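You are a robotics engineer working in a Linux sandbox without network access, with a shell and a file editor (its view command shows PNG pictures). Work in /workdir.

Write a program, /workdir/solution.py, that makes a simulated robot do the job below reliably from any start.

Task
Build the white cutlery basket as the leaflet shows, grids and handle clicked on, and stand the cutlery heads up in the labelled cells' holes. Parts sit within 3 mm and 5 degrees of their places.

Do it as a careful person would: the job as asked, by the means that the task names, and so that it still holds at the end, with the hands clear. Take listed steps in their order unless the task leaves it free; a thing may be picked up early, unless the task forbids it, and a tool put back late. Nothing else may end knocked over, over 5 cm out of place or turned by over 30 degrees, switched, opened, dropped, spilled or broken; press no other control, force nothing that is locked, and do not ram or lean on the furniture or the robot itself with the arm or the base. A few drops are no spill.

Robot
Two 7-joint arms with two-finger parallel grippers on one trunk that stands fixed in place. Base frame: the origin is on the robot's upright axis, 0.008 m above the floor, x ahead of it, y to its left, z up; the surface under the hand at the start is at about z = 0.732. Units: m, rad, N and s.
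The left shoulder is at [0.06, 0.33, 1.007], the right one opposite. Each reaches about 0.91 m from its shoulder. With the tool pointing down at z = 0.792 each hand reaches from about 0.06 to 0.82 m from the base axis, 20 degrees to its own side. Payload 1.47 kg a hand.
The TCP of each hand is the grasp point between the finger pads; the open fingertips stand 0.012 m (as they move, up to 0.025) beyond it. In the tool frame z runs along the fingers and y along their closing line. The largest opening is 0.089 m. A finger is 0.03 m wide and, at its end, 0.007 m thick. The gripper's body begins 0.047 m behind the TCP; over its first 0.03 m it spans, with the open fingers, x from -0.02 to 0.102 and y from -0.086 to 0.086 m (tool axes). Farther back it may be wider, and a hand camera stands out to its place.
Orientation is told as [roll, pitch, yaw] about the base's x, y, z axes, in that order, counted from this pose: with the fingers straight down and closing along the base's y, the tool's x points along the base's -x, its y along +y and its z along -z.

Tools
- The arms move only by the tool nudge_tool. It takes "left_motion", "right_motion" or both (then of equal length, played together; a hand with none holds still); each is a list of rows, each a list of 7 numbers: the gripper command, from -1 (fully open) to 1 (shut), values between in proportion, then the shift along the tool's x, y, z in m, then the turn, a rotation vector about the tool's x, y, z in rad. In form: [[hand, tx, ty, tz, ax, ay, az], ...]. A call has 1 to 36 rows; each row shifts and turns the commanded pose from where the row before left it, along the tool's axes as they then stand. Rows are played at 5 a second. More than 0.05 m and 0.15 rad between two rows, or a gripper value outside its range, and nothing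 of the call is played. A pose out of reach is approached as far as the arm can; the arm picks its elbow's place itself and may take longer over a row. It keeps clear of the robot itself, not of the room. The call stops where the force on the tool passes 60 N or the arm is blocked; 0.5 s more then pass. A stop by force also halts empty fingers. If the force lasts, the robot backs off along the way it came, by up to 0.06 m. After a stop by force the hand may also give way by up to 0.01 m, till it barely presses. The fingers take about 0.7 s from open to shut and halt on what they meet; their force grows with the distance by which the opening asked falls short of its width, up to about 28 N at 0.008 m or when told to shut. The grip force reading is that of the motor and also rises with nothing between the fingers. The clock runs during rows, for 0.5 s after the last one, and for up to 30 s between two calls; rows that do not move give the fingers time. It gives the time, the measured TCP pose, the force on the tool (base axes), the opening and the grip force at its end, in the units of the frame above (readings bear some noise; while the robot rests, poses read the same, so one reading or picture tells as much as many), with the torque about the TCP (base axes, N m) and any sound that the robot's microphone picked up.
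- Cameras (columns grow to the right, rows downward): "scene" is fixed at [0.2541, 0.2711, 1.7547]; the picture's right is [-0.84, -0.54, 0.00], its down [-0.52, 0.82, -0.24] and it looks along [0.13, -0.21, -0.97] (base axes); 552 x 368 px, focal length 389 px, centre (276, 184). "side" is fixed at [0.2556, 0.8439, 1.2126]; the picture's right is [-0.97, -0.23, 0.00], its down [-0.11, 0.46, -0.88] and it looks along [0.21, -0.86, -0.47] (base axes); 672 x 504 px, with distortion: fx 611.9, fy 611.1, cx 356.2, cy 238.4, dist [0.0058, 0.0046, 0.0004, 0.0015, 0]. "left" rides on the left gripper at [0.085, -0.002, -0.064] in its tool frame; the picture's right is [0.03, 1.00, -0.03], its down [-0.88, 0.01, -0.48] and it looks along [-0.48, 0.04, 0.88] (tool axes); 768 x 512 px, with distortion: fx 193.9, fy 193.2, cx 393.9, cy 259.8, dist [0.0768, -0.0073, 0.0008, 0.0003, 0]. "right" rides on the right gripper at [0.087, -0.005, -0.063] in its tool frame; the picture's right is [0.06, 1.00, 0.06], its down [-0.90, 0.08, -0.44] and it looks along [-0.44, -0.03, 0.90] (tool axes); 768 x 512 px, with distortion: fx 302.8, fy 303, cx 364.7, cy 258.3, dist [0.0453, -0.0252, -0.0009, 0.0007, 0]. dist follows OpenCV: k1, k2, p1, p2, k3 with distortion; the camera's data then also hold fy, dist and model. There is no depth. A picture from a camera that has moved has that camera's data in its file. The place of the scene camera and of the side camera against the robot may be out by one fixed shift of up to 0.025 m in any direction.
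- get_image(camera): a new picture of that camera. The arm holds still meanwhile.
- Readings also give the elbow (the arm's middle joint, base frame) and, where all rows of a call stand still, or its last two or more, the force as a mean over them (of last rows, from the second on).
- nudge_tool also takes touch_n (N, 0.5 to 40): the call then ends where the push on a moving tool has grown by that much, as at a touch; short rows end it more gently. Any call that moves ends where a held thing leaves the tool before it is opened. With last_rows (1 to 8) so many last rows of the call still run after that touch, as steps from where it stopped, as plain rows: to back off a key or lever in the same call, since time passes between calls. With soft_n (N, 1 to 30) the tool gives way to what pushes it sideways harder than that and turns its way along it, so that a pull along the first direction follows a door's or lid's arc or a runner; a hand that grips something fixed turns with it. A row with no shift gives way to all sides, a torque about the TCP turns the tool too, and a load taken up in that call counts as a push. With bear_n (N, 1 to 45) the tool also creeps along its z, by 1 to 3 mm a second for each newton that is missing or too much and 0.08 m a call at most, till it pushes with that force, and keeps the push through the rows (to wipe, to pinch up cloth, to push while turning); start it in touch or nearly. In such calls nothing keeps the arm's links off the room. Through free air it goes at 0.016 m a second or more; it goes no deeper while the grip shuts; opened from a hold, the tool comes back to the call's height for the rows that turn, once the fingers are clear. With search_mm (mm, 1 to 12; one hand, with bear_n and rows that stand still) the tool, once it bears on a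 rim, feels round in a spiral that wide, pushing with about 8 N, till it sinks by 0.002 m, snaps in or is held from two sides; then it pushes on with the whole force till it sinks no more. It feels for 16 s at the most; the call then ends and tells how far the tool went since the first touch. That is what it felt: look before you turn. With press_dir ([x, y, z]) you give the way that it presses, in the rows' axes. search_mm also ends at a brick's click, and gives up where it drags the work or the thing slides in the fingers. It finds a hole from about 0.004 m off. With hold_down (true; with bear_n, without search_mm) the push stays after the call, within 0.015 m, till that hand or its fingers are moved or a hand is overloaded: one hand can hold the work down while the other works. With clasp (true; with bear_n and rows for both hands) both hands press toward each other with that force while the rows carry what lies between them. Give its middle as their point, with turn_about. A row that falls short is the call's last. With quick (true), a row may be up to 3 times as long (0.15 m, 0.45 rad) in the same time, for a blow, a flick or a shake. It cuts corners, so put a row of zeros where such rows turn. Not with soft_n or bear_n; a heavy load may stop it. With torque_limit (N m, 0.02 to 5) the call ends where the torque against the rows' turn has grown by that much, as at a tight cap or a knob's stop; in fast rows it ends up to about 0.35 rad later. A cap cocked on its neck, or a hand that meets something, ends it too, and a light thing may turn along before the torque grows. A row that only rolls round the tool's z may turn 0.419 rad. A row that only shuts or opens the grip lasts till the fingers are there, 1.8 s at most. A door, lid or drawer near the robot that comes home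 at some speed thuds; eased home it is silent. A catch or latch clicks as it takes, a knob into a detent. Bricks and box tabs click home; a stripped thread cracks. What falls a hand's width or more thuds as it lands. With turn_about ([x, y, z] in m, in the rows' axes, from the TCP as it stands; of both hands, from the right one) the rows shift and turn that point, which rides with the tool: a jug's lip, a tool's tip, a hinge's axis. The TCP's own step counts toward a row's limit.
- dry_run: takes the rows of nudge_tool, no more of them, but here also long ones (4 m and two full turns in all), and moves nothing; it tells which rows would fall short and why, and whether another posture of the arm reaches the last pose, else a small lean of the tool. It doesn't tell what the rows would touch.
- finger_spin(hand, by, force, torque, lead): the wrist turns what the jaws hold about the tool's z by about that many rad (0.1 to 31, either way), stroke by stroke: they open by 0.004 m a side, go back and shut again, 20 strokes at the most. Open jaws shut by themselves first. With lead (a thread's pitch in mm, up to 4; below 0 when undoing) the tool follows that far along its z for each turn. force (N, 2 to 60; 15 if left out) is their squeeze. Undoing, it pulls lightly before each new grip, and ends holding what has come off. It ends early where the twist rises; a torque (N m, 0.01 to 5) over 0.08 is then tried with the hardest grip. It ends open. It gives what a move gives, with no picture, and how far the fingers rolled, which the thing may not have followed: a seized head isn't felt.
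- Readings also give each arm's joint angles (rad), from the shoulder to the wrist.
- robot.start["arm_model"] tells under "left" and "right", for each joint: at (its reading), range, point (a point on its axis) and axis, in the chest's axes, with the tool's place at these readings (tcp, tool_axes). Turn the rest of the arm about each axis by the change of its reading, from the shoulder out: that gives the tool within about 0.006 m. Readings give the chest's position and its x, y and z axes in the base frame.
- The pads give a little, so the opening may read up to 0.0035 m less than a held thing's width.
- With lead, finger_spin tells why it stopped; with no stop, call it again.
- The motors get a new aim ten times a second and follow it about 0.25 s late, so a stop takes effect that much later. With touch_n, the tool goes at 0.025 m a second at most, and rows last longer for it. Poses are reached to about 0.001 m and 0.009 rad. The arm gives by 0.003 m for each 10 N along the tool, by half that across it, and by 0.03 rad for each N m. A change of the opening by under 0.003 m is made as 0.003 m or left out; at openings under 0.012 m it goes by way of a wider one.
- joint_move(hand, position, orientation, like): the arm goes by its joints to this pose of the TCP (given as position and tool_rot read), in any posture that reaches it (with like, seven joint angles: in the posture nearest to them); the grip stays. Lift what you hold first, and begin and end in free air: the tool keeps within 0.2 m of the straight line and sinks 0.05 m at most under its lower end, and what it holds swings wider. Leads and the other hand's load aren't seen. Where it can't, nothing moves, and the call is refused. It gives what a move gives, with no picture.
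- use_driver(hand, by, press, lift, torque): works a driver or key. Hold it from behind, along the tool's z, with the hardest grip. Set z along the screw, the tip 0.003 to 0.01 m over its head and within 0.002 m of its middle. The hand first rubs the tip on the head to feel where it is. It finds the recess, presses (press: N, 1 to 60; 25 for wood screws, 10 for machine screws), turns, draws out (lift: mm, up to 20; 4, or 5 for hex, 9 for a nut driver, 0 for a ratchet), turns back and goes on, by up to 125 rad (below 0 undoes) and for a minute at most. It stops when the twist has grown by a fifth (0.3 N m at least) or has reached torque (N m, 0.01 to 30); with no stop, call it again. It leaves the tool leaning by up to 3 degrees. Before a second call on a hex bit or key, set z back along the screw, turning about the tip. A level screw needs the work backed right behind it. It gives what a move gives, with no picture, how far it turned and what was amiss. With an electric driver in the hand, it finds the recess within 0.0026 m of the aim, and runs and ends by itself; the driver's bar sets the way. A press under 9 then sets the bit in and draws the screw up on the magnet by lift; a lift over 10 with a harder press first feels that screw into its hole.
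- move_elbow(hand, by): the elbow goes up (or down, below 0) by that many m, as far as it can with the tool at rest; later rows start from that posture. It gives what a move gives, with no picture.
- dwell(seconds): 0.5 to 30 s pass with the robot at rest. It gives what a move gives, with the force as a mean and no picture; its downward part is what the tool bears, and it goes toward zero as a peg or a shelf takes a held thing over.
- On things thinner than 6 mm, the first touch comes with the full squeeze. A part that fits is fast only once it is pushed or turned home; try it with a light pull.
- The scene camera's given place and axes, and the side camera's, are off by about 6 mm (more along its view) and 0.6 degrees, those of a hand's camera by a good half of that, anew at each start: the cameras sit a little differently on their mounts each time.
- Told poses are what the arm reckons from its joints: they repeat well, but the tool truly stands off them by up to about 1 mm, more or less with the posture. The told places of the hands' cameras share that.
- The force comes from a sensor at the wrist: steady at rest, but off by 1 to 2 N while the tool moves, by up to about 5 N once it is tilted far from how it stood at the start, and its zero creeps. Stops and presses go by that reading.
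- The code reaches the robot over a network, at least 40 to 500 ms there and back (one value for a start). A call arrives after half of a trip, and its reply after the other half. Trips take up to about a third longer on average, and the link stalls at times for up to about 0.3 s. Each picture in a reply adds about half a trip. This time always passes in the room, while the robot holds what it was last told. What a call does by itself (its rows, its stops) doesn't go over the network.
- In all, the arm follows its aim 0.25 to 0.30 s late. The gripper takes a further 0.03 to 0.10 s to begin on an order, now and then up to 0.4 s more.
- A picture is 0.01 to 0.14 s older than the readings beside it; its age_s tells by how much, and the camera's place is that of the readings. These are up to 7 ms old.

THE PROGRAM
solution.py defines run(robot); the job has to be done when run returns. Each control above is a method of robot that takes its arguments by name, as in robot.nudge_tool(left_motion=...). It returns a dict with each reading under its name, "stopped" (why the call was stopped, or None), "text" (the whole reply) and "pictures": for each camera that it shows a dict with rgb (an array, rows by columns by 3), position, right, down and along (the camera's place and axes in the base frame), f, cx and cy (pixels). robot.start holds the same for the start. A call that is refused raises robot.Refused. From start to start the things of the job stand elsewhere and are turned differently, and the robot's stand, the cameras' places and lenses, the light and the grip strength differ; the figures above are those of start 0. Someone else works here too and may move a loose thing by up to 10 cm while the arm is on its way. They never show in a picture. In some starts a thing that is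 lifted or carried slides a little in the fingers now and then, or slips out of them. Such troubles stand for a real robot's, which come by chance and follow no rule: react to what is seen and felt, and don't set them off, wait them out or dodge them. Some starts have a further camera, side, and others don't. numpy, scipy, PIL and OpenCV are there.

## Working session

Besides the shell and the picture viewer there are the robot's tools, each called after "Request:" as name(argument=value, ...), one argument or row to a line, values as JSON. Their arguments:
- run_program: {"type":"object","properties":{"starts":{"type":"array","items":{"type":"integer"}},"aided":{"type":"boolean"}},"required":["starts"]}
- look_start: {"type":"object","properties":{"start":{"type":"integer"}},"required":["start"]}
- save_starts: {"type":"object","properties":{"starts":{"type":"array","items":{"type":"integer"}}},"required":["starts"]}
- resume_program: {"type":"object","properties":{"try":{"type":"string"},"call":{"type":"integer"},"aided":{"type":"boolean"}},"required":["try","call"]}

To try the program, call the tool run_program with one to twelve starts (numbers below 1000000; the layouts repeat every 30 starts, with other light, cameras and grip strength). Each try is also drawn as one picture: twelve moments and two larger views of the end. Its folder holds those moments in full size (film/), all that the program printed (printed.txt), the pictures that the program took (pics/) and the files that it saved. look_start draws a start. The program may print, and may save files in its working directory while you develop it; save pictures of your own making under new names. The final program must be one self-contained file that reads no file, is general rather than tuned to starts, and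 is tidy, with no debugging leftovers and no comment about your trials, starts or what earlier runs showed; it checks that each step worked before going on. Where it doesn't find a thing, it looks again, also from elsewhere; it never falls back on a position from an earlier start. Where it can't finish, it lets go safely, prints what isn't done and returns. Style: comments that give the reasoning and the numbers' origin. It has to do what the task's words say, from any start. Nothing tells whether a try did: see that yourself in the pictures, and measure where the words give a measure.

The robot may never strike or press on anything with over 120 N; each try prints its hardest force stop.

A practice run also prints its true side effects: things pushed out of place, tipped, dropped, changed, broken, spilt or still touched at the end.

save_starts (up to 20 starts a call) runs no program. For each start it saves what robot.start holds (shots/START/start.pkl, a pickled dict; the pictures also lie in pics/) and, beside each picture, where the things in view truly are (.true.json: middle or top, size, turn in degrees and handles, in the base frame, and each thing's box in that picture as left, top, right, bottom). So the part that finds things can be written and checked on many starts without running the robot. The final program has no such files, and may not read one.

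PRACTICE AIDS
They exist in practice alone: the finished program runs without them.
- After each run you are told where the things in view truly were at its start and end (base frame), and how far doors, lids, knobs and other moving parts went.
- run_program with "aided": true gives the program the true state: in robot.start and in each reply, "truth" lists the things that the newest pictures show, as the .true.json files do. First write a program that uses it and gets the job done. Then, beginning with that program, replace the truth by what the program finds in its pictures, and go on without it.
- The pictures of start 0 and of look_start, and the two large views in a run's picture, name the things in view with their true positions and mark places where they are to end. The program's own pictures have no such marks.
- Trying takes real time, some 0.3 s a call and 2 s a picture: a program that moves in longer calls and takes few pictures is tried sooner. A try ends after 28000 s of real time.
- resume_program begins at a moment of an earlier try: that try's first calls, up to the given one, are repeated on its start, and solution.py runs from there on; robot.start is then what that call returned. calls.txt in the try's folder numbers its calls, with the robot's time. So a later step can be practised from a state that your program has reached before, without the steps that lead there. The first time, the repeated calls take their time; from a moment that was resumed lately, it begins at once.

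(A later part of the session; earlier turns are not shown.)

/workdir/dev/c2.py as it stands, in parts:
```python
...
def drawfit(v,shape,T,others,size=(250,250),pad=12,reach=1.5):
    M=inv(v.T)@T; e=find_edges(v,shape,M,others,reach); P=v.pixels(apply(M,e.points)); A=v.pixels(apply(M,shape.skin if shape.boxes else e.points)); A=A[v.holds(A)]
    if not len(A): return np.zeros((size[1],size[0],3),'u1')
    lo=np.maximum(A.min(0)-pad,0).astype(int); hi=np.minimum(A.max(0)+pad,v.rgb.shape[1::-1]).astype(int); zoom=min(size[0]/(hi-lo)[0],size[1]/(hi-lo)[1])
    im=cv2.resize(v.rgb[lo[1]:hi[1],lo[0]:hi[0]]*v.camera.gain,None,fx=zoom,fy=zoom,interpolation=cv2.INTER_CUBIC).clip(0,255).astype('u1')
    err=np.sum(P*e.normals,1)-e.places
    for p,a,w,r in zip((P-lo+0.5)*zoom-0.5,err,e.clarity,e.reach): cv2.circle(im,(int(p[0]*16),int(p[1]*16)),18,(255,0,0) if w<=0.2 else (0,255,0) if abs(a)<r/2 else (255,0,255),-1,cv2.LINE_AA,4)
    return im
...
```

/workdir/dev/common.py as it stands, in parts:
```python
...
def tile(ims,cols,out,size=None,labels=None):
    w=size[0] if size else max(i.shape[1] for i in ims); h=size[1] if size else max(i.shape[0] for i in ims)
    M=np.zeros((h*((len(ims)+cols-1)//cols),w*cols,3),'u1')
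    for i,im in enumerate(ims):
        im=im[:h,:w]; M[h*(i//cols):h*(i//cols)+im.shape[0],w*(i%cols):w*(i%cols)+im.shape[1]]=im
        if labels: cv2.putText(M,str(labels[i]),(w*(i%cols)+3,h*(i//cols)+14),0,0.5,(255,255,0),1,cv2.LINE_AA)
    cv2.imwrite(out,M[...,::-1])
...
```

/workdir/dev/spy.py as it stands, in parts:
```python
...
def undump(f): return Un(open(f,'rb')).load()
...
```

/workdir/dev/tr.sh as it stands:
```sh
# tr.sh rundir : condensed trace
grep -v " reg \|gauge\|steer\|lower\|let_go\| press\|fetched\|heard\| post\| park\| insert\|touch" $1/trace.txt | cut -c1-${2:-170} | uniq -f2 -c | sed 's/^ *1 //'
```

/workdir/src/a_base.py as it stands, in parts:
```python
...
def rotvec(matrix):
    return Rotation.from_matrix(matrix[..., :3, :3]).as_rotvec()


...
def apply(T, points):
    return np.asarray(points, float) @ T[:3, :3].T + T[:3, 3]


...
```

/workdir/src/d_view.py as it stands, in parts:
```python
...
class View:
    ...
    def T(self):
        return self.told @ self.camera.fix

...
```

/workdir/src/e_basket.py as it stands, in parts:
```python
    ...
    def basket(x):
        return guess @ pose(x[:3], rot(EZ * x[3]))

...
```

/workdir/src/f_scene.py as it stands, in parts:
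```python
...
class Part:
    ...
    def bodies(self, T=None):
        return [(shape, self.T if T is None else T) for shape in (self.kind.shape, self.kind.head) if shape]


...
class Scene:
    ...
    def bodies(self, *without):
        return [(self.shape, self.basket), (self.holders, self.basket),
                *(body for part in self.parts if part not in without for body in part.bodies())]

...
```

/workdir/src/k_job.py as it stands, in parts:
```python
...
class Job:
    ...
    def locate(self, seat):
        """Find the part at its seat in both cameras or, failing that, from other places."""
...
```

View /workdir/v/a.png

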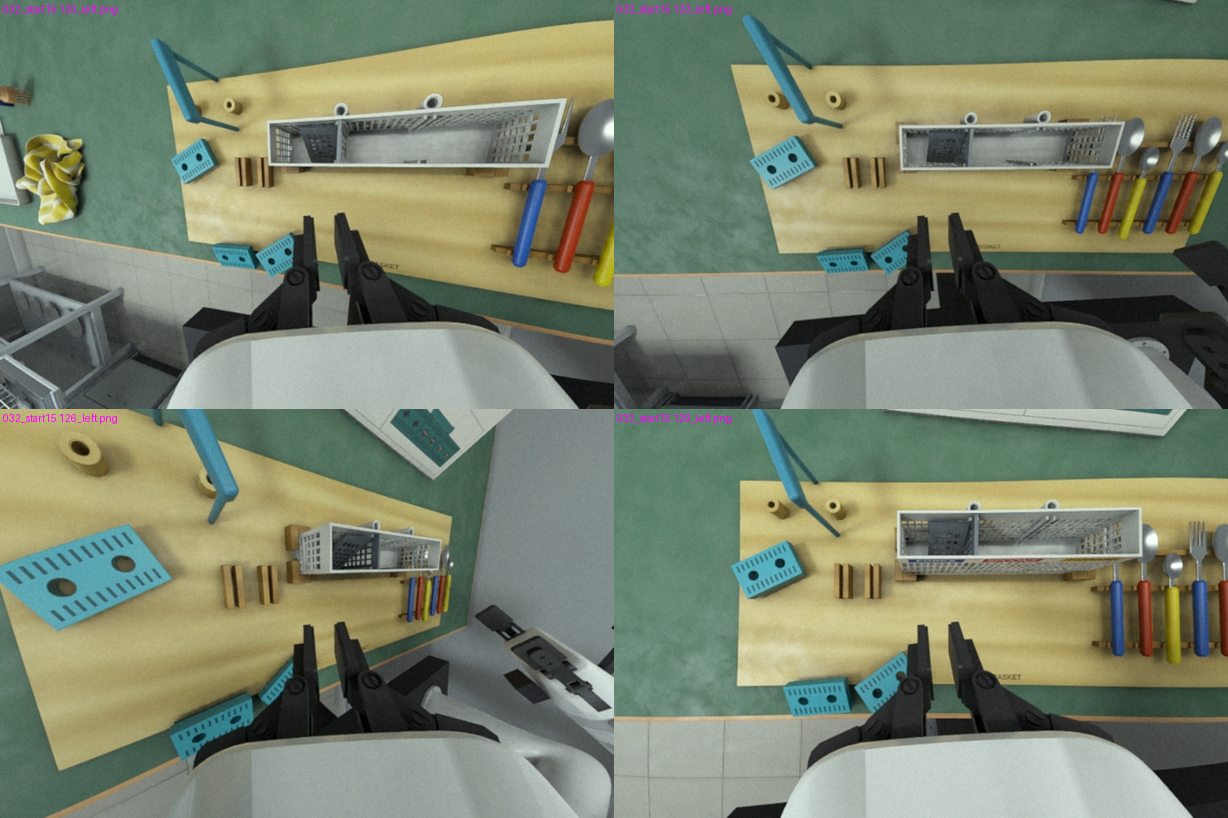

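```bash
cd /workdir && grep -E ' press|!!' runs/032_start5/trace.txt | awk '$1>140 && $1<470' | sed 's/\.\([] ]\)/\1/g; s/  */ /g' | cut -c1-330; echo;  bash dev/tr.sh runs/032_start17 170 | grep -v REFUSED | tail -32
```

```text
147 286s press 4.1[-1 1 7] 4.0[-0 1 10] 4.0[-2 1 14] 3.8[-2 1 17] 3.6[-2 0 20] 3.4[-1 1 23] 3.0[ 0 0 24] 0.2[-1 1 25] 0.1[-0 -0 28] -0.3[-1 0 27] -0.0[0 0 3]
165 322s !! nudge_tool {'heard': 'snap'}
166 324s press 6.1[-1 0 4] 6.0[-0 -0 7] 6.0[-2 1 11] 5.9[-2 2 14] 5.9[-2 1 17] 5.8[-1 1 20] 5.7[-2 1 24] 5.3[-4 1 27] 4.9[-2 1 26]* 5.2[ 0 -0 0]*
183 360s !! nudge_tool {'stopped': 'stopped in row 7 (left hand): the held thing left the tool; the commanded pose is now the measured one'}
233 463s press 4.3[-2 1 6] 4.3[-2 0 10] 4.2[-3 1 13] 4.2[-3 2 16] 4.0[-2 0 19] 3.8[-3 1 22] 3.6[-1 1 24] 3.0[-2 1 27] -7.3[ 4 -2 15] -7.2[ 1 -1 1]
253 505s !! nudge_tool {'heard': 'snap'}
254 508s press 6.4[-0 0 4] 6.3[-1 0 7] 6.3[-3 1 10] 6.3[-2 1 13] 6.4[-2 1 16] 6.3[-3 2 19] 6.3[-3 1 22] 6.3[-1 -1 24] 6.3[-2 0 28] 6.3[-2 0 28] 5.3[-2 0 26]* 5.6[0 0 1]*
292 589s press 4.3[-2 1 6] 4.3[-1 0 9] 4.2[-2 1 12] 4.2[-1 0 15] 4.1[-0 -0 18] 3.8[-2 1 21] 3.5[-3 1 24] 3.3[-2 0 26] -4.6[ 2 -2 17] -4.5[ 1 -1 1]
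323 657s press 69.4[-0 0 0] 66.8[-2 0 1] 63.6[-1 0 -0] 59.7[-1 0 0] 57.3[-2 0 1] 55.1[-2 1 2] 51.1[-0 0 0] 48.9[-2 0 1] 45.9[-2 0 1] 42.4[-2 0 0] 40.5[-3 0 2] 36.4[-1 -0 1] 34.0[-2 0 1] 30.2[-1 -0 0] 26.8[-1 -0 0] 24.2[-1 -0 0] 21.8[-1 -1 2] 19.3[-2 -1 2] 17.0[-0 -2 3] 15.1[-0 -3 4] 16.4[-1 -2 2]
365 747s press 69.6[-0 0 0] 67.0[-0 0 0] 64.1[-0 0 0] 61.1[-0 0 0] 58.3[-0 0 0] 55.0[-0 -0 0] 51.9[-0 0 0] 49.4[-2 0 1] 45.7[-1 0 0] 43.2[-0 0 0] 40.3[-1 0 0] 36.9[-1 0 0] 34.0[-0 -0 0] 30.9[-0 -0 0] 28.0[-0 -0 0] 25.3[-0 0 0] 22.2[-0 0 0] 18.9[-0 0 0] 16.3[-0 -1 1] 14.4[-1 -2 3] 14.8[-1 -2 2]
407 838s press 69.0[0 0 0] 66.3[-1 -1 2] 63.0[-1 -0 0] 60.2[-0 -0 0] 57.1[-1 -0 1] 54.2[-2 0 2] 51.0[-2 -1 1] 48.6[-2 0 2] 44.9[-2 -0 1] 42.3[-2 -1 1] 39.3[-2 -0 1] 35.7[-1 -0 0] 33.6[-2 -1 1] 30.1[-1 -0 1] 26.4[-1 -0 0] 24.0[-1 -0 -0] 20.8[-1 -1 0] 17.9[-1 -0 0] 15.1[-1 -1 1] 12.9[-0 -2 2] 13.4[ 0 -1 1]
464 969s !! nudge_tool {'heard': 'snap'}
465 972s press 6.7[-1 -1 4] 6.6[-1 -0 7] 6.6[-1 -0 10] 6.5[-2 -2 14] 6.5[-2 -2 17] 6.4[-1 -1 20] 6.4[-1 -1 24] 6.3[-2 -3 27] 6.3[-2 -2 28] 5.5[-1 -2 26]* 5.5[ 1 -1 2]*

475 1072s TROUBLE no free way for the left hand red 41:32/27:46; red 60:32/29:39;
475 1072s square True [5.2]
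477 1072s locate spoon [ 0.4 -0.6 -0.3] [-1.  -0.6  0.9] 77:39/73:60 ('true', 0, 1) cpu 1.04
477 1072s  finish left 0.0 43.51 cpu 0.05
477 1072s PLAN spoon right cost 0.0 at [-143.3 -308.5   17.6] tilt90 yaw-179 open 39.08 to [  0.  -20.4   3.7] tilt0 yaw-179 h 37.0 cpu 1.92
510 1155s TROUBLE no free way for the left hand yellow 92:76; red 85:72/83:86/82:79;
527 1194s locate spoon [-0.4  0.6 -0.7] [ 0.2 -0.1  5.6] 69:22/84:78 ('true', 0, 8) cpu 1.03
527 1194s  finish left 0.0 43.51 cpu 0.05
538 1226s square True [5.2]
540 1226s locate spoon [-1.3  0.3 -0.6] [ 0.  -0.7 -0.2] 82:52/85:78 ('true', 0, 0) cpu 1.28
540 1226s  finish left 0.28 43.51 cpu 0.14
540 1226s PLAN teaspoon right cost 0.2 at [-155.  -364.8   16.9] tilt90 yaw-172 open 39.08 to [  0.  -63.2   3.7] tilt0 yaw-179 h 43.0 cpu 3.11
569 1300s locate teaspoon [ 0.5  0.1 -0.2] [ 0.4 -0.5  9. ] 72:31/78:37 ('true', 1, 16) cpu 1.07
569 1300s  finish left 0.28 43.51 cpu 0.13
584 1338s square True [5.2]
586 1338s locate teaspoon [-0.6  0.5 -0.8] [-0.4 -1.5 -0.8] 73:33/70:41 ('true', 0, 0) cpu 0.99
586 1338s  finish left 0.0 43.51 cpu 0.05
586 1338s PLAN teaspoon right cost 0.2 at [-144.  -236.5   17. ] tilt90 yaw-179 open 27.08 to [   0.  -103.9    3.7] tilt0 yaw-179 h 43.0 cpu 2.8
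613 1402s locate teaspoon [-0.7  0.3 -0.9] [ -1.3  -2.4 -49.6] 73:23/84:33 ('true', 2, -48) cpu 1.08
613 1402s  finish left 0.0 43.51 cpu 0.06
633 1453s square True [5.2]
635 1453s locate teaspoon [ 0.1 -0.5 -3.2] [-9.7  2.   4.6] 83:38/64:31 ('true', 4, 0) cpu 1.15
635 1453s  finish left 0.0 43.51 cpu 0.06
652 1499s square True [5.2]
654 1499s locate teaspoon [-0.8  0.3 -1.4] [ 6.3 -1.7  1.7] 77:42/64:27 ('true', 6, 0) cpu 1.05
654 1499s  finish left 0.0 43.51 cpu 0.05
667 1536s square True [5.2]
669 1536s locate teaspoon [0.2 0.2 0.8] [ 0.6 -5.8 -9.8] 82:40/76:30 ('true', 0, 0) cpu 1.03
669 1536s  finish left 0.0 43.51 cpu 0.06
682 1570s square True [5.2]
684 1570s locate teaspoon [-0.   0.2  1. ] [  1.2  -6.6 -11.9] 78:39/72:30 ('true', 0, 0) cpu 1.1
689 1583s end 140.39
```

```bash
cd /workdir && cat > dev/t51.py <<'E'
exec(open('dev/c2.py').read())
class FR:
    def __init__(s,V): s.V=list(V); s.arms=[0,1]
    def picture(s,a): return s.V[a]
    def look(s,*a): return []
def relocate(f):
    S,V,seat=undump(f); j=Job.__new__(Job); j.scene=S; j.rig=FR(V); j.locate(seat); return S,V,seat
if __name__=='__main__' and 'W' not in globals():
  ims=[]
  for a in sys.argv[1:]:
    run,n=a.split(':'); S,V,seat=relocate('runs/%s/st/%03d_reg.pkl'%(run,int(n))); P0=S.basket@seat.place
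    print(np.degrees(rotvec(inv(P0)@seat.part.T)),[(apply(inv(P0),v.T[:3,3])*1000).round() for v in V])
    sh=copy.copy(seat.kind.whole); sh.skin=np.vstack([seat.kind.head.skin,[[0,0,0.08]]])
    ims+=[drawfit(v,sh,seat.part.T,S.bodies(seat.part),(300,330),pad=20) for v in V]
  tile(ims,min(4,len(ims)),'v/a.png',(300,330))
E
python3 dev/t51.py 032_start17:{635,654,669,684}
```

```text
[-9.68  2.01  4.58] [array([ -93., -118.,  261.]), array([  -5., -156.,  432.])]
[ 6.31 -1.74  1.68] [array([-83., -40., 250.]), array([  -5., -155.,  432.])]
[ 0.57 -5.77 -9.76] [array([-83., -41., 251.]), array([  -5., -155.,  432.])]
[  1.19  -6.6  -11.93] [array([-83., -41., 251.]), array([  -5., -156.,  432.])]
```

View /workdir/v/a.png

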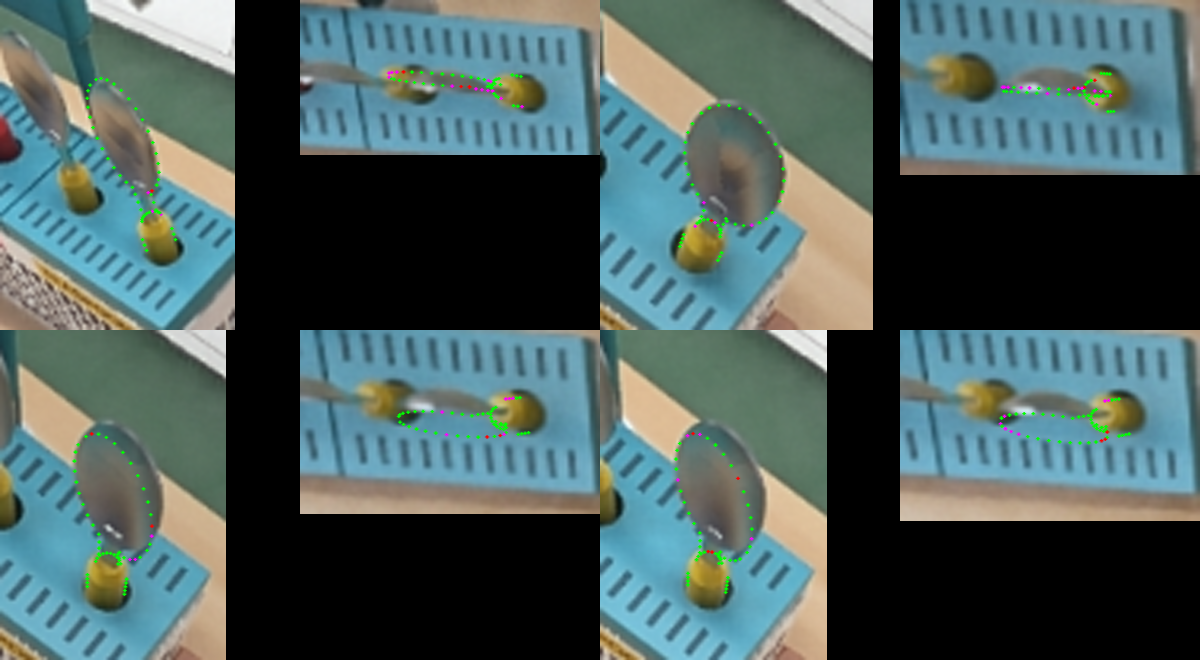

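```bash
cd /workdir && wc -l src/*.py
```

```text
   108 src/a_base.py
    63 src/b_kin.py
   346 src/c_shapes.py
   233 src/d_view.py
    97 src/e_basket.py
   256 src/f_scene.py
   132 src/g_arm.py
   204 src/h_rig.py
   109 src/i_plan.py
   222 src/j_fit.py
   291 src/k_job.py
  2061 total
```

```bash
cd /workdir && cat src/a_base.py src/g_arm.py src/h_rig.py
```

```text
import collections
import contextlib
import copy
import functools
import itertools
import warnings

import cv2
import numpy as np
from numpy.linalg import inv
from scipy.spatial.transform import Rotation

MM = 0.001
EX, EY, EZ = np.eye(3)


class Trouble(Exception):
    """A step did not work; the message says what was seen or felt."""


# ----------------------------------------------------------------------------------------------
# Poses (4 x 4 matrices)
# ----------------------------------------------------------------------------------------------

def rot(vector):
    """Rotation matrix (or a stack of them) of a rotation vector."""
    return Rotation.from_rotvec(vector).as_matrix()


def rotvec(matrix):
    return Rotation.from_matrix(matrix[..., :3, :3]).as_rotvec()


def pose(place=(0, 0, 0), axes=np.eye(3)):
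    T = np.eye(4)
    T[:3, :3], T[:3, 3] = axes, place
    return T


def shift(x=0.0, y=0.0, z=0.0):
    return pose((x, y, z))


def raised(T, height):
    return shift(z=height) @ T


def turn(axis, angle):
    return pose(axes=rot(np.asarray(axis) * angle))


def apply(T, points):
    return np.asarray(points, float) @ T[:3, :3].T + T[:3, 3]


def norm(v):
    return np.linalg.norm(v, axis=-1)


def unit(v):
    return v / np.maximum(norm(v), 1e-12)[..., None]


def apart(A, B):
    """Distance and angle between two poses."""
    return norm(A[:3, 3] - B[:3, 3]), norm(rotvec(inv(A) @ B))


def between(A, B, share):
    """The pose that lies this share of the straight way from A to B."""
    return pose(A[:3, 3] + share * (B[:3, 3] - A[:3, 3]), A[:3, :3] @ rot(share * rotvec(inv(A) @ B)))


def nudged(x):
    """The small move with the shift x[:3] and the turn x[3:6]."""
    return pose(x[:3], rot(x[3:6]))


def about(point, T):
    """The move T, with its turn made about this point."""
    return pose(point) @ T @ pose(-np.asarray(point))


def ramp(value, zero, one):
    return np.clip((value - zero) / (one - zero), 0, 1)


def lattice(*axes):
    return np.stack(np.meshgrid(*axes, indexing="ij"), -1).reshape(-1, len(axes))


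def in_batches(function, *arrays):
    """Apply a function to long arrays piece by piece, to save memory."""
    return np.concatenate([function(*batch) for batch in zip(*(np.array_split(array, 40) for array in arrays))])


def wrap(angle):
    return (angle + np.pi) % (2 * np.pi) - np.pi


def hand_pose(place, heading=0.0, lean=0.0):
    """Fingers down, the camera on the side that `heading` points to, the fingers leant that way.

    With heading 0 the camera is on the far side, which puts the last joint mid-range.
    """
    return pose(place, rot(EZ * heading) @ rot(EX * np.pi) @ rot(EY * lean))




# ----------------------------------------------------------------------------------------------
# Driving one arm
# ----------------------------------------------------------------------------------------------

ZERO_AXES = np.diag([-1.0, 1.0, -1.0])  # the tool's axes at roll = pitch = yaw = 0


class Arm:
    """One arm with its hand camera and the part that it holds (`held` is its pose in tool axes).

    Rows count from the commanded pose, not from the measured one, so that is kept in `aim`.
    """

    def __init__(self, robot, name):
        self.robot, self.name = robot, name
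        self.linkage = Linkage(robot.start["arm_model"][name], np.array(robot.start["chest position"]))
        self.camera = Camera()
        self.part = self.held = self.width = None
        self.heard_snap = self.parking = False
        self._note(robot.start)
        self.aim, self.asked_gap = self.tool, self.gap
        self.mount = inv(self.tool) @ told_place(robot.start["pictures"][name])

    def _note(self, reply):
        def reading(key):
            return np.array(reply[f"{self.name}_{key}"], float)

        axes = Rotation.from_euler("xyz", reading("tool_rot")).as_matrix() @ ZERO_AXES
        self.tool, self.joints = pose(reading("position"), axes), reading("joint angles")
        self.force, self.gap = reading("ft_force"), float(reading("finger_gap"))
        self.heard_snap |= any(sound in str(reply.get("heard")) for sound in ("snap", "click"))
        if self.part:
            self.part.T = self.tool @ self.held

    def _check_load(self):
        # The pads give by under 1 mm on these parts; on nothing, they go on shutting.
        if self.part and self.gap < self.width - 0.0025:
            name, self.part = self.part.kind.name, None
            raise Trouble(f"the {name} left the {self.name} hand")

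    def bodies(self, T=None):
        """The hand and its load as (shape, pose) pairs, with the tool at T or where it is."""
        T = self.tool if T is None else T
        return [(hand_shape(self.gap), T), *(self.part.bodies(T @ self.held) if self.part else ())]

    def move(self, *path, speed=0.2, **options):
        """Go along straight lines through the poses; False if the call was stopped.

        Rows are played at 5 a second; the speed also holds for the wrist, 0.3 m behind the TCP.
        Two still rows at the end give a mean force.
        """
        poses = []
        for A, B in zip([self.aim, *path], path):
            distance, angle = apart(A, B)
            count = max(1, int(np.ceil(max(distance, 0.3 * angle) * 5 / speed)))
            poses += [between(A, B, (i + 1) / count) for i in range(count)]
        poses += 2 * poses[-1:]
        return all(self._play(poses[first:first + 36], options) for first in range(0, len(poses), 36))

    def _play(self, poses, options):
        """One call. The robot takes rows to four decimals, so each row makes up for the rounding so far."""
        command, rows, aims = float(np.clip(1 - 2 * self.asked_gap / WIDEST, -1, 1)), [], [self.aim]
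        for T in poses:
            step = inv(aims[-1]) @ T
            rows.append(np.round([*step[:3, 3], *rotvec(step)], 4).tolist())
            aims.append(aims[-1] @ nudged(rows[-1]))
        reply = self.robot.nudge_tool(**{f"{self.name}_motion": [[command, *row] for row in rows]}, **options)
        self._note(reply)
        self.aim = self.tool if reply["stopped"] else aims[-1]
        if "on the row's line" in (reply["stopped"] or ""):
            self.aim = min((between(A, B, s) for A, B in itertools.pairwise(aims) for s in np.linspace(0, 1, 21)),
                           key=lambda T: apart(T, self.tool) @ np.array([1, 0.1]))
        self._check_load()
        return not reply["stopped"]

    def feel(self, *path, force=4.0, speed=0.025):
        """Move until a touch; the force reading is off by up to 2 N on the way."""
        return self.move(*path, speed=speed, touch_n=force)

    def press(self, point, lowest, free):
        """Push down till a snap is heard, and return how low the point (in tool axes) got.

        `free` is the force reading before the touch. At long reach the arm gives by up to 1 mm a
        newton, partly sideways, which would tip the basket. So each step steers the point back over
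        its place and yields to the side force.
        """
        start = apply(self.tool, point)
        for _ in range(20):
            here, push = apply(self.tool, point), self.force - free
            if self.heard_snap or here[2] < lowest or push[2] > 25:
                break
            aside = (start - here + 0.15 * MM * push) * [1, 1, 0]
            self.move(pose(aside - 3 * MM * EZ) @ self.aim, speed=0.015)
        # Push fits take up to 42 N. An arm left pushing that hard counts as blocked, so the rest is
        # done in strokes that come back within the call.
        give = (self.aim - self.tool)[:3, 3] / max(push[2], 25)
        for force in (35, 42, 50):
            if not self.heard_snap and apply(self.tool, point)[2] > lowest and (self.force - free)[2] > 15:
                self.move(*3 * [pose(give * (force - push[2])) @ self.aim], self.aim, speed=0.02)
        self.move(self.tool, speed=0.03)
        return apply(self.tool, point)[2]

    def set_gap(self, gap):
        if gap != self.asked_gap:
            self.asked_gap = gap
            self.move(self.aim, self.aim)

    def swing(self, T, joints, splits=3):
        """Go to T by the joints, ending in this posture; False if the robot finds no way.

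        The robot leaves a way that bows out by 0.2 m or sags by 0.05 m for one of its own, and with
        a load it refuses long ones. Such ways are taken in halves.
        """
        halfway = (self.joints + joints) / 2
        middle = self.linkage.forward(halfway)[0][0]
        bow, sag = apart(middle, between(self.tool, T, 0.5))[0], min(self.tool[2, 3], T[2, 3]) - middle[2, 3]
        if not splits or bow < 0.13 and sag < 0.03:
            with contextlib.suppress(self.robot.Refused):
                return self._joint_move(T, joints)
        return splits > 0 and self.swing(middle, halfway, splits - 1) and self.swing(T, joints, splits - 1)

    def _joint_move(self, T, joints):
        with warnings.catch_warnings(action="ignore"):  # a level tool has no unique angles; any will do
            angles = Rotation.from_matrix(T[:3, :3] @ ZERO_AXES).as_euler("xyz")
        reply = self.robot.joint_move(hand=self.name, position=T[:3, 3].tolist(),
                                      orientation=angles.tolist(), like=joints.tolist())
        self._note(self.robot.dwell(seconds=0.5))
        self.aim = self.tool if reply["stopped"] else T
        self._check_load()
        return not reply["stopped"]


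# ----------------------------------------------------------------------------------------------
# Moving both arms among the things
# ----------------------------------------------------------------------------------------------

TRAVEL_HEIGHT = 0.115  # over the board: above any loose part, wherever it may have been put
SIGHT_LEAN = 0.305     # the cameras' freest line of sight is this far from the fingers' direction

Stance = collections.namedtuple("Stance", "T joints cost")


def cheapest(options, complete):
    """The best of (cost, option) pairs. complete(option) is slow and gives None or (more cost, result)."""
    best_cost, best, in_vain = np.inf, None, 0
    for cost, option in sorted(options, key=lambda pair: pair[0]):
        if cost >= best_cost - 0.3 - 0.03 * in_vain:  # the longer the search, the more it has to promise
            break
        found, in_vain = complete(option), in_vain + 1
        if found and cost + found[0] < best_cost:
            best_cost, best, in_vain = cost + found[0], found[1], 0
    return best


class Space:
    """Clearance from the room, from (shape, pose) pairs and from arms given as (arm, joints)."""

    def __init__(self, scene, bodies, arms=()):
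        self.scene = scene
        self.points = np.vstack([np.full((1, 3), 9.0)] + [apply(T, shape.skin) for shape, T in bodies])
        self.radii = np.zeros(len(self.points))
        for arm, joints in arms:
            _, balls, radii = arm.linkage.forward(joints)
            self.points, self.radii = np.vstack([self.points, balls[0]]), np.append(self.radii, radii)

    def room(self, points):
        """Distance from the top, the wall beyond the table's right end and the leaflet behind the board."""
        if not self.scene:
            return points[..., 1] + 0.49
        x, y, z = np.moveaxis(apply(inv(self.scene.basket), points), -1, 0)
        leaflet = np.maximum(0.8 * (0.16 + 0.72 * z - x), np.maximum(abs(y) - 0.3, z - 0.27))
        return np.minimum(self.scene.over_top(points), np.minimum(y + 0.63, leaflet))

    def gap(self, bodies):
        gaps = []
        for shape, T in bodies:
            points = apply(inv(T), self.points)
            near = np.all((points > shape.skin.min(0) - 0.1) & (points < shape.skin.max(0) + 0.1), axis=1)
            gaps += [np.min(shape.distance(points[near]) - self.radii[near], initial=0.1),
                     self.room(apply(T, shape.skin)).min()]
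        return min(gaps)

    def link_gap(self, arm, joints):
        _, (balls,), radii = arm.linkage.forward(joints)
        return min((norm(balls[:, None] - self.points) - self.radii - radii[:, None]).min(),
                   (self.room(balls) - radii).min())

    def stance(self, arm, T, near=None):
        """The best free posture that reaches T, or the one that follows on from `near`; else None."""
        linkage = arm.linkage
        q = linkage.inverse(T)
        if not len(q):
            return None
        _, balls, radii = linkage.forward(q)
        room = (self.room(balls) - radii).min(1)
        slack = np.minimum(q - linkage.low, linkage.high - q).min(1)
        # Best is an untwisted arm with its elbow up and bent, off the wall and off its joint limits.
        cost = (0.5 * abs(q[:, 2]) + 5 * (q[:, 5] < 0) + 2 * ramp(balls[:, 0, 2] - linkage.shoulder[2], 0.1, -0.05)
                + 2 * ramp(room, 0.05, 0) + 2 * ramp(slack, 0.35, 0.1) + 2 * ramp(q[:, 3], 1.15, 0.6)
                + 2 * (abs(q[:, 0]) > 2))
        order = cost + 0.15 * norm(q - arm.joints) if near is None else norm(q - near) + 0.3 * cost
        for i in np.argsort(order + 99 * (room < 0.005))[:40:8]:
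            if self.link_gap(arm, q[i]) > 0.005 and (near is None or abs(q[i] - near).max() < 0.9):
                return Stance(T, q[i], cost[i])
        return None


class Rig:
    """Both arms. Long ways go by the joints, so that the elbows' places are chosen here."""

    def __init__(self, robot):
        self.left, self.right = self.arms = Arm(robot, "left"), Arm(robot, "right")
        self.scene = None

    def other(self, arm):
        return self.right if arm is self.left else self.left

    def space(self, arm):
        other = self.other(arm)
        things = self.scene.bodies(arm.part) if self.scene else []
        return Space(self.scene, things + other.bodies(), [(other, other.joints)])

    def height(self, arm, T):
        """How high the lowest point of the hand and its load would be over the board."""
        lowest = min(apply(place, shape.skin)[:, 2].min() for shape, place in arm.bodies(T))
        return lowest - self.scene.basket[2, 3] if self.scene else np.inf

    def picture(self, arm):
        picture = arm.robot.get_image(camera=arm.name)["pictures"][arm.name]
        return View(picture, arm.camera, arm.tool, [(hand_shape(a.gap, 2.0, a is not arm), a.tool) for a in self.arms])

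    def _ways_out(self, arm, stance, space):
        """Stances in free air that a straight line joins to this one, with their distances."""
        T, ways = stance.T, []
        up = EZ * max(0.0, TRAVEL_HEIGHT - self.height(arm, T))
        home, tight = unit((arm.linkage.shoulder - T[:3, 3]) * [1, 1, 0]), space.gap(arm.bodies(T))
        steps = [0 * EZ] + [d * way for d in (0.04, 0.09, 0.16) for way in (-T[:3, 2], EZ, unit(EZ + home), home)]
        for step in np.unique(np.round(steps, 2), axis=0):
            out = pose(up + step) @ T
            shares = np.linspace(1, 0, int(norm(up + step) / 0.015) + 1, endpoint=False)
            if all(space.gap(arm.bodies(between(T, out, s))) > min(tight - MM, 0.003 + 0.01 * s) for s in shares):
                way = space.stance(arm, out, stance.joints)
                if way:
                    ways.append(way._replace(cost=norm(step) + 0.02 * way.cost))
        return ways

    def _swing_is_free(self, arm, start, end, space):
        q = np.linspace(start, end, int(abs(end - start).max() / 0.07) + 3)
        return all(self.height(arm, T) > TRAVEL_HEIGHT - 0.008 and space.gap(arm.bodies(T)) > 0.01
                   and space.link_gap(arm, joints) > 0 for T, joints in zip(arm.linkage.forward(q)[0][1:], q[1:]))

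    def _routes(self, arm, stance):
        """Stances with free swings between them: direct ones, and as a last resort with a turning point."""
        space, linkage, random = self.space(arm), arm.linkage, np.random.default_rng(0)
        pairs = itertools.product(self._ways_out(arm, Stance(arm.aim, arm.joints, 0), space),
                                  self._ways_out(arm, stance, space))
        pairs = sorted(pairs, key=lambda pair: pair[0].cost + pair[1].cost)
        yield from (pair for pair in pairs if self._swing_is_free(arm, pair[0].joints, pair[1].joints, space))
        if not any(map(self.is_parked, self.arms)):
            return
        for (start, end), spread in zip(itertools.cycle(pairs), np.linspace(0.2, 0.8, 600)):
            via = np.clip(random.normal((start.joints + end.joints) / 2, spread), linkage.low + 0.3, linkage.high - 0.3)
            if all(self._swing_is_free(arm, via, joints, space) for joints in (start.joints, end.joints)):
                yield start, Stance(linkage.forward(via)[0][0], via, 0), end

    def travel_over(self, arm, stance, has_right_of_way=True):
        """Swing to free air next to the stance, from where a straight line leads to it."""
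        for start, *stops in itertools.islice(self._routes(arm, stance), 6):
            if apart(arm.aim, start.T)[0] > MM and not arm.move(start.T):
                raise Trouble(f"the {arm.name} hand was stopped on its way up")
            if all(arm.swing(stop.T, stop.joints) for stop in stops):
                return
        if not has_right_of_way or self.is_parked(self.other(arm)):
            raise Trouble(f"no free way for the {arm.name} hand")
        self.park(self.other(arm))
        self.travel_over(arm, stance)

    def travel(self, arm, stance, has_right_of_way=True):
        self.travel_over(arm, stance, has_right_of_way)
        if apart(arm.aim, stance.T)[0] > MM and not arm.move(stance.T, speed=0.1):
            raise Trouble(f"the {arm.name} hand was stopped on its way in")

    @staticmethod
    def park_pose(arm):
        return hand_pose(arm.linkage.shoulder * [1, 0.9, 1] + [0.33, 0.05, 0.08], 0, SIGHT_LEAN)

    def is_parked(self, arm):
        return arm.parking or apart(arm.tool, self.park_pose(arm))[0] < 0.01

    def park(self, arm):
        stance = self.space(arm).stance(arm, self.park_pose(arm))
        if not stance:
            raise Trouble(f"no room to park the {arm.name} hand")
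        arm.parking = True
        try:
            self.travel(arm, stance)
        finally:
            arm.parking = False

    def vantage(self, arm, points, azimuth, tilt, distance, space, blinds):
        """A stance from which the camera sees the points past the blinds, about as asked.

        The line of sight is tilted from straight down toward the azimuth, which is in the basket's axes.
        """
        def complete(option):
            aside, steeper, farther, heading = option
            swing = rot((tilt + steeper) * rot(EZ * (yaw + azimuth + aside)) @ -EY)
            eye = points.mean(0) + swing @ EZ * distance * farther
            axes = swing @ hand_pose(eye, heading, SIGHT_LEAN)[:3, :3]
            T = pose(eye - axes @ arm.mount[:3, 3], axes)
            if apply(T, -0.3 * EZ)[0] < 0.18:  # the robot keeps the wrist away from its mast and shoulders
                return None
            if self.height(arm, T) < TRAVEL_HEIGHT or space.gap(arm.bodies(T)) < 0.025:
                return None
            stance = space.stance(arm, T)
            hidden = np.any([s.hides(apply(inv(B), points), apply(inv(B), eye)) for s, B in blinds], axis=0)
            return stance and (0.3 * stance.cost + 3 * np.mean(hidden), stance)

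        yaw = rotvec(self.scene.basket)[2]
        options = itertools.product((0, 0.25, -0.25, 0.5, -0.5, 0.9, -0.9), (0, 0.2, -0.2, 0.4, -0.4, 0.7),
                                    (1, 1.2, 1.5), (0, 0.7, -0.7))
        return cheapest((((abs(a) + abs(s) + 2 * (f - 1) + 0.3 * abs(h)), (a, s, f, h)) for a, s, f, h in options), complete)

    def face(self, arm, points, sight):
        """Turn the camera on the points from about this (azimuth, tilt, distance); False if it can't be."""
        stance = self.vantage(arm, points, *sight, self.space(arm), self.other(arm).bodies())
        with contextlib.suppress(Trouble):
            if stance:
                self.travel(arm, stance)
                return True
        return False

    def look(self, arm, points, sights):
        return [self.picture(arm) for sight in sights if self.face(arm, points, sight)]
```

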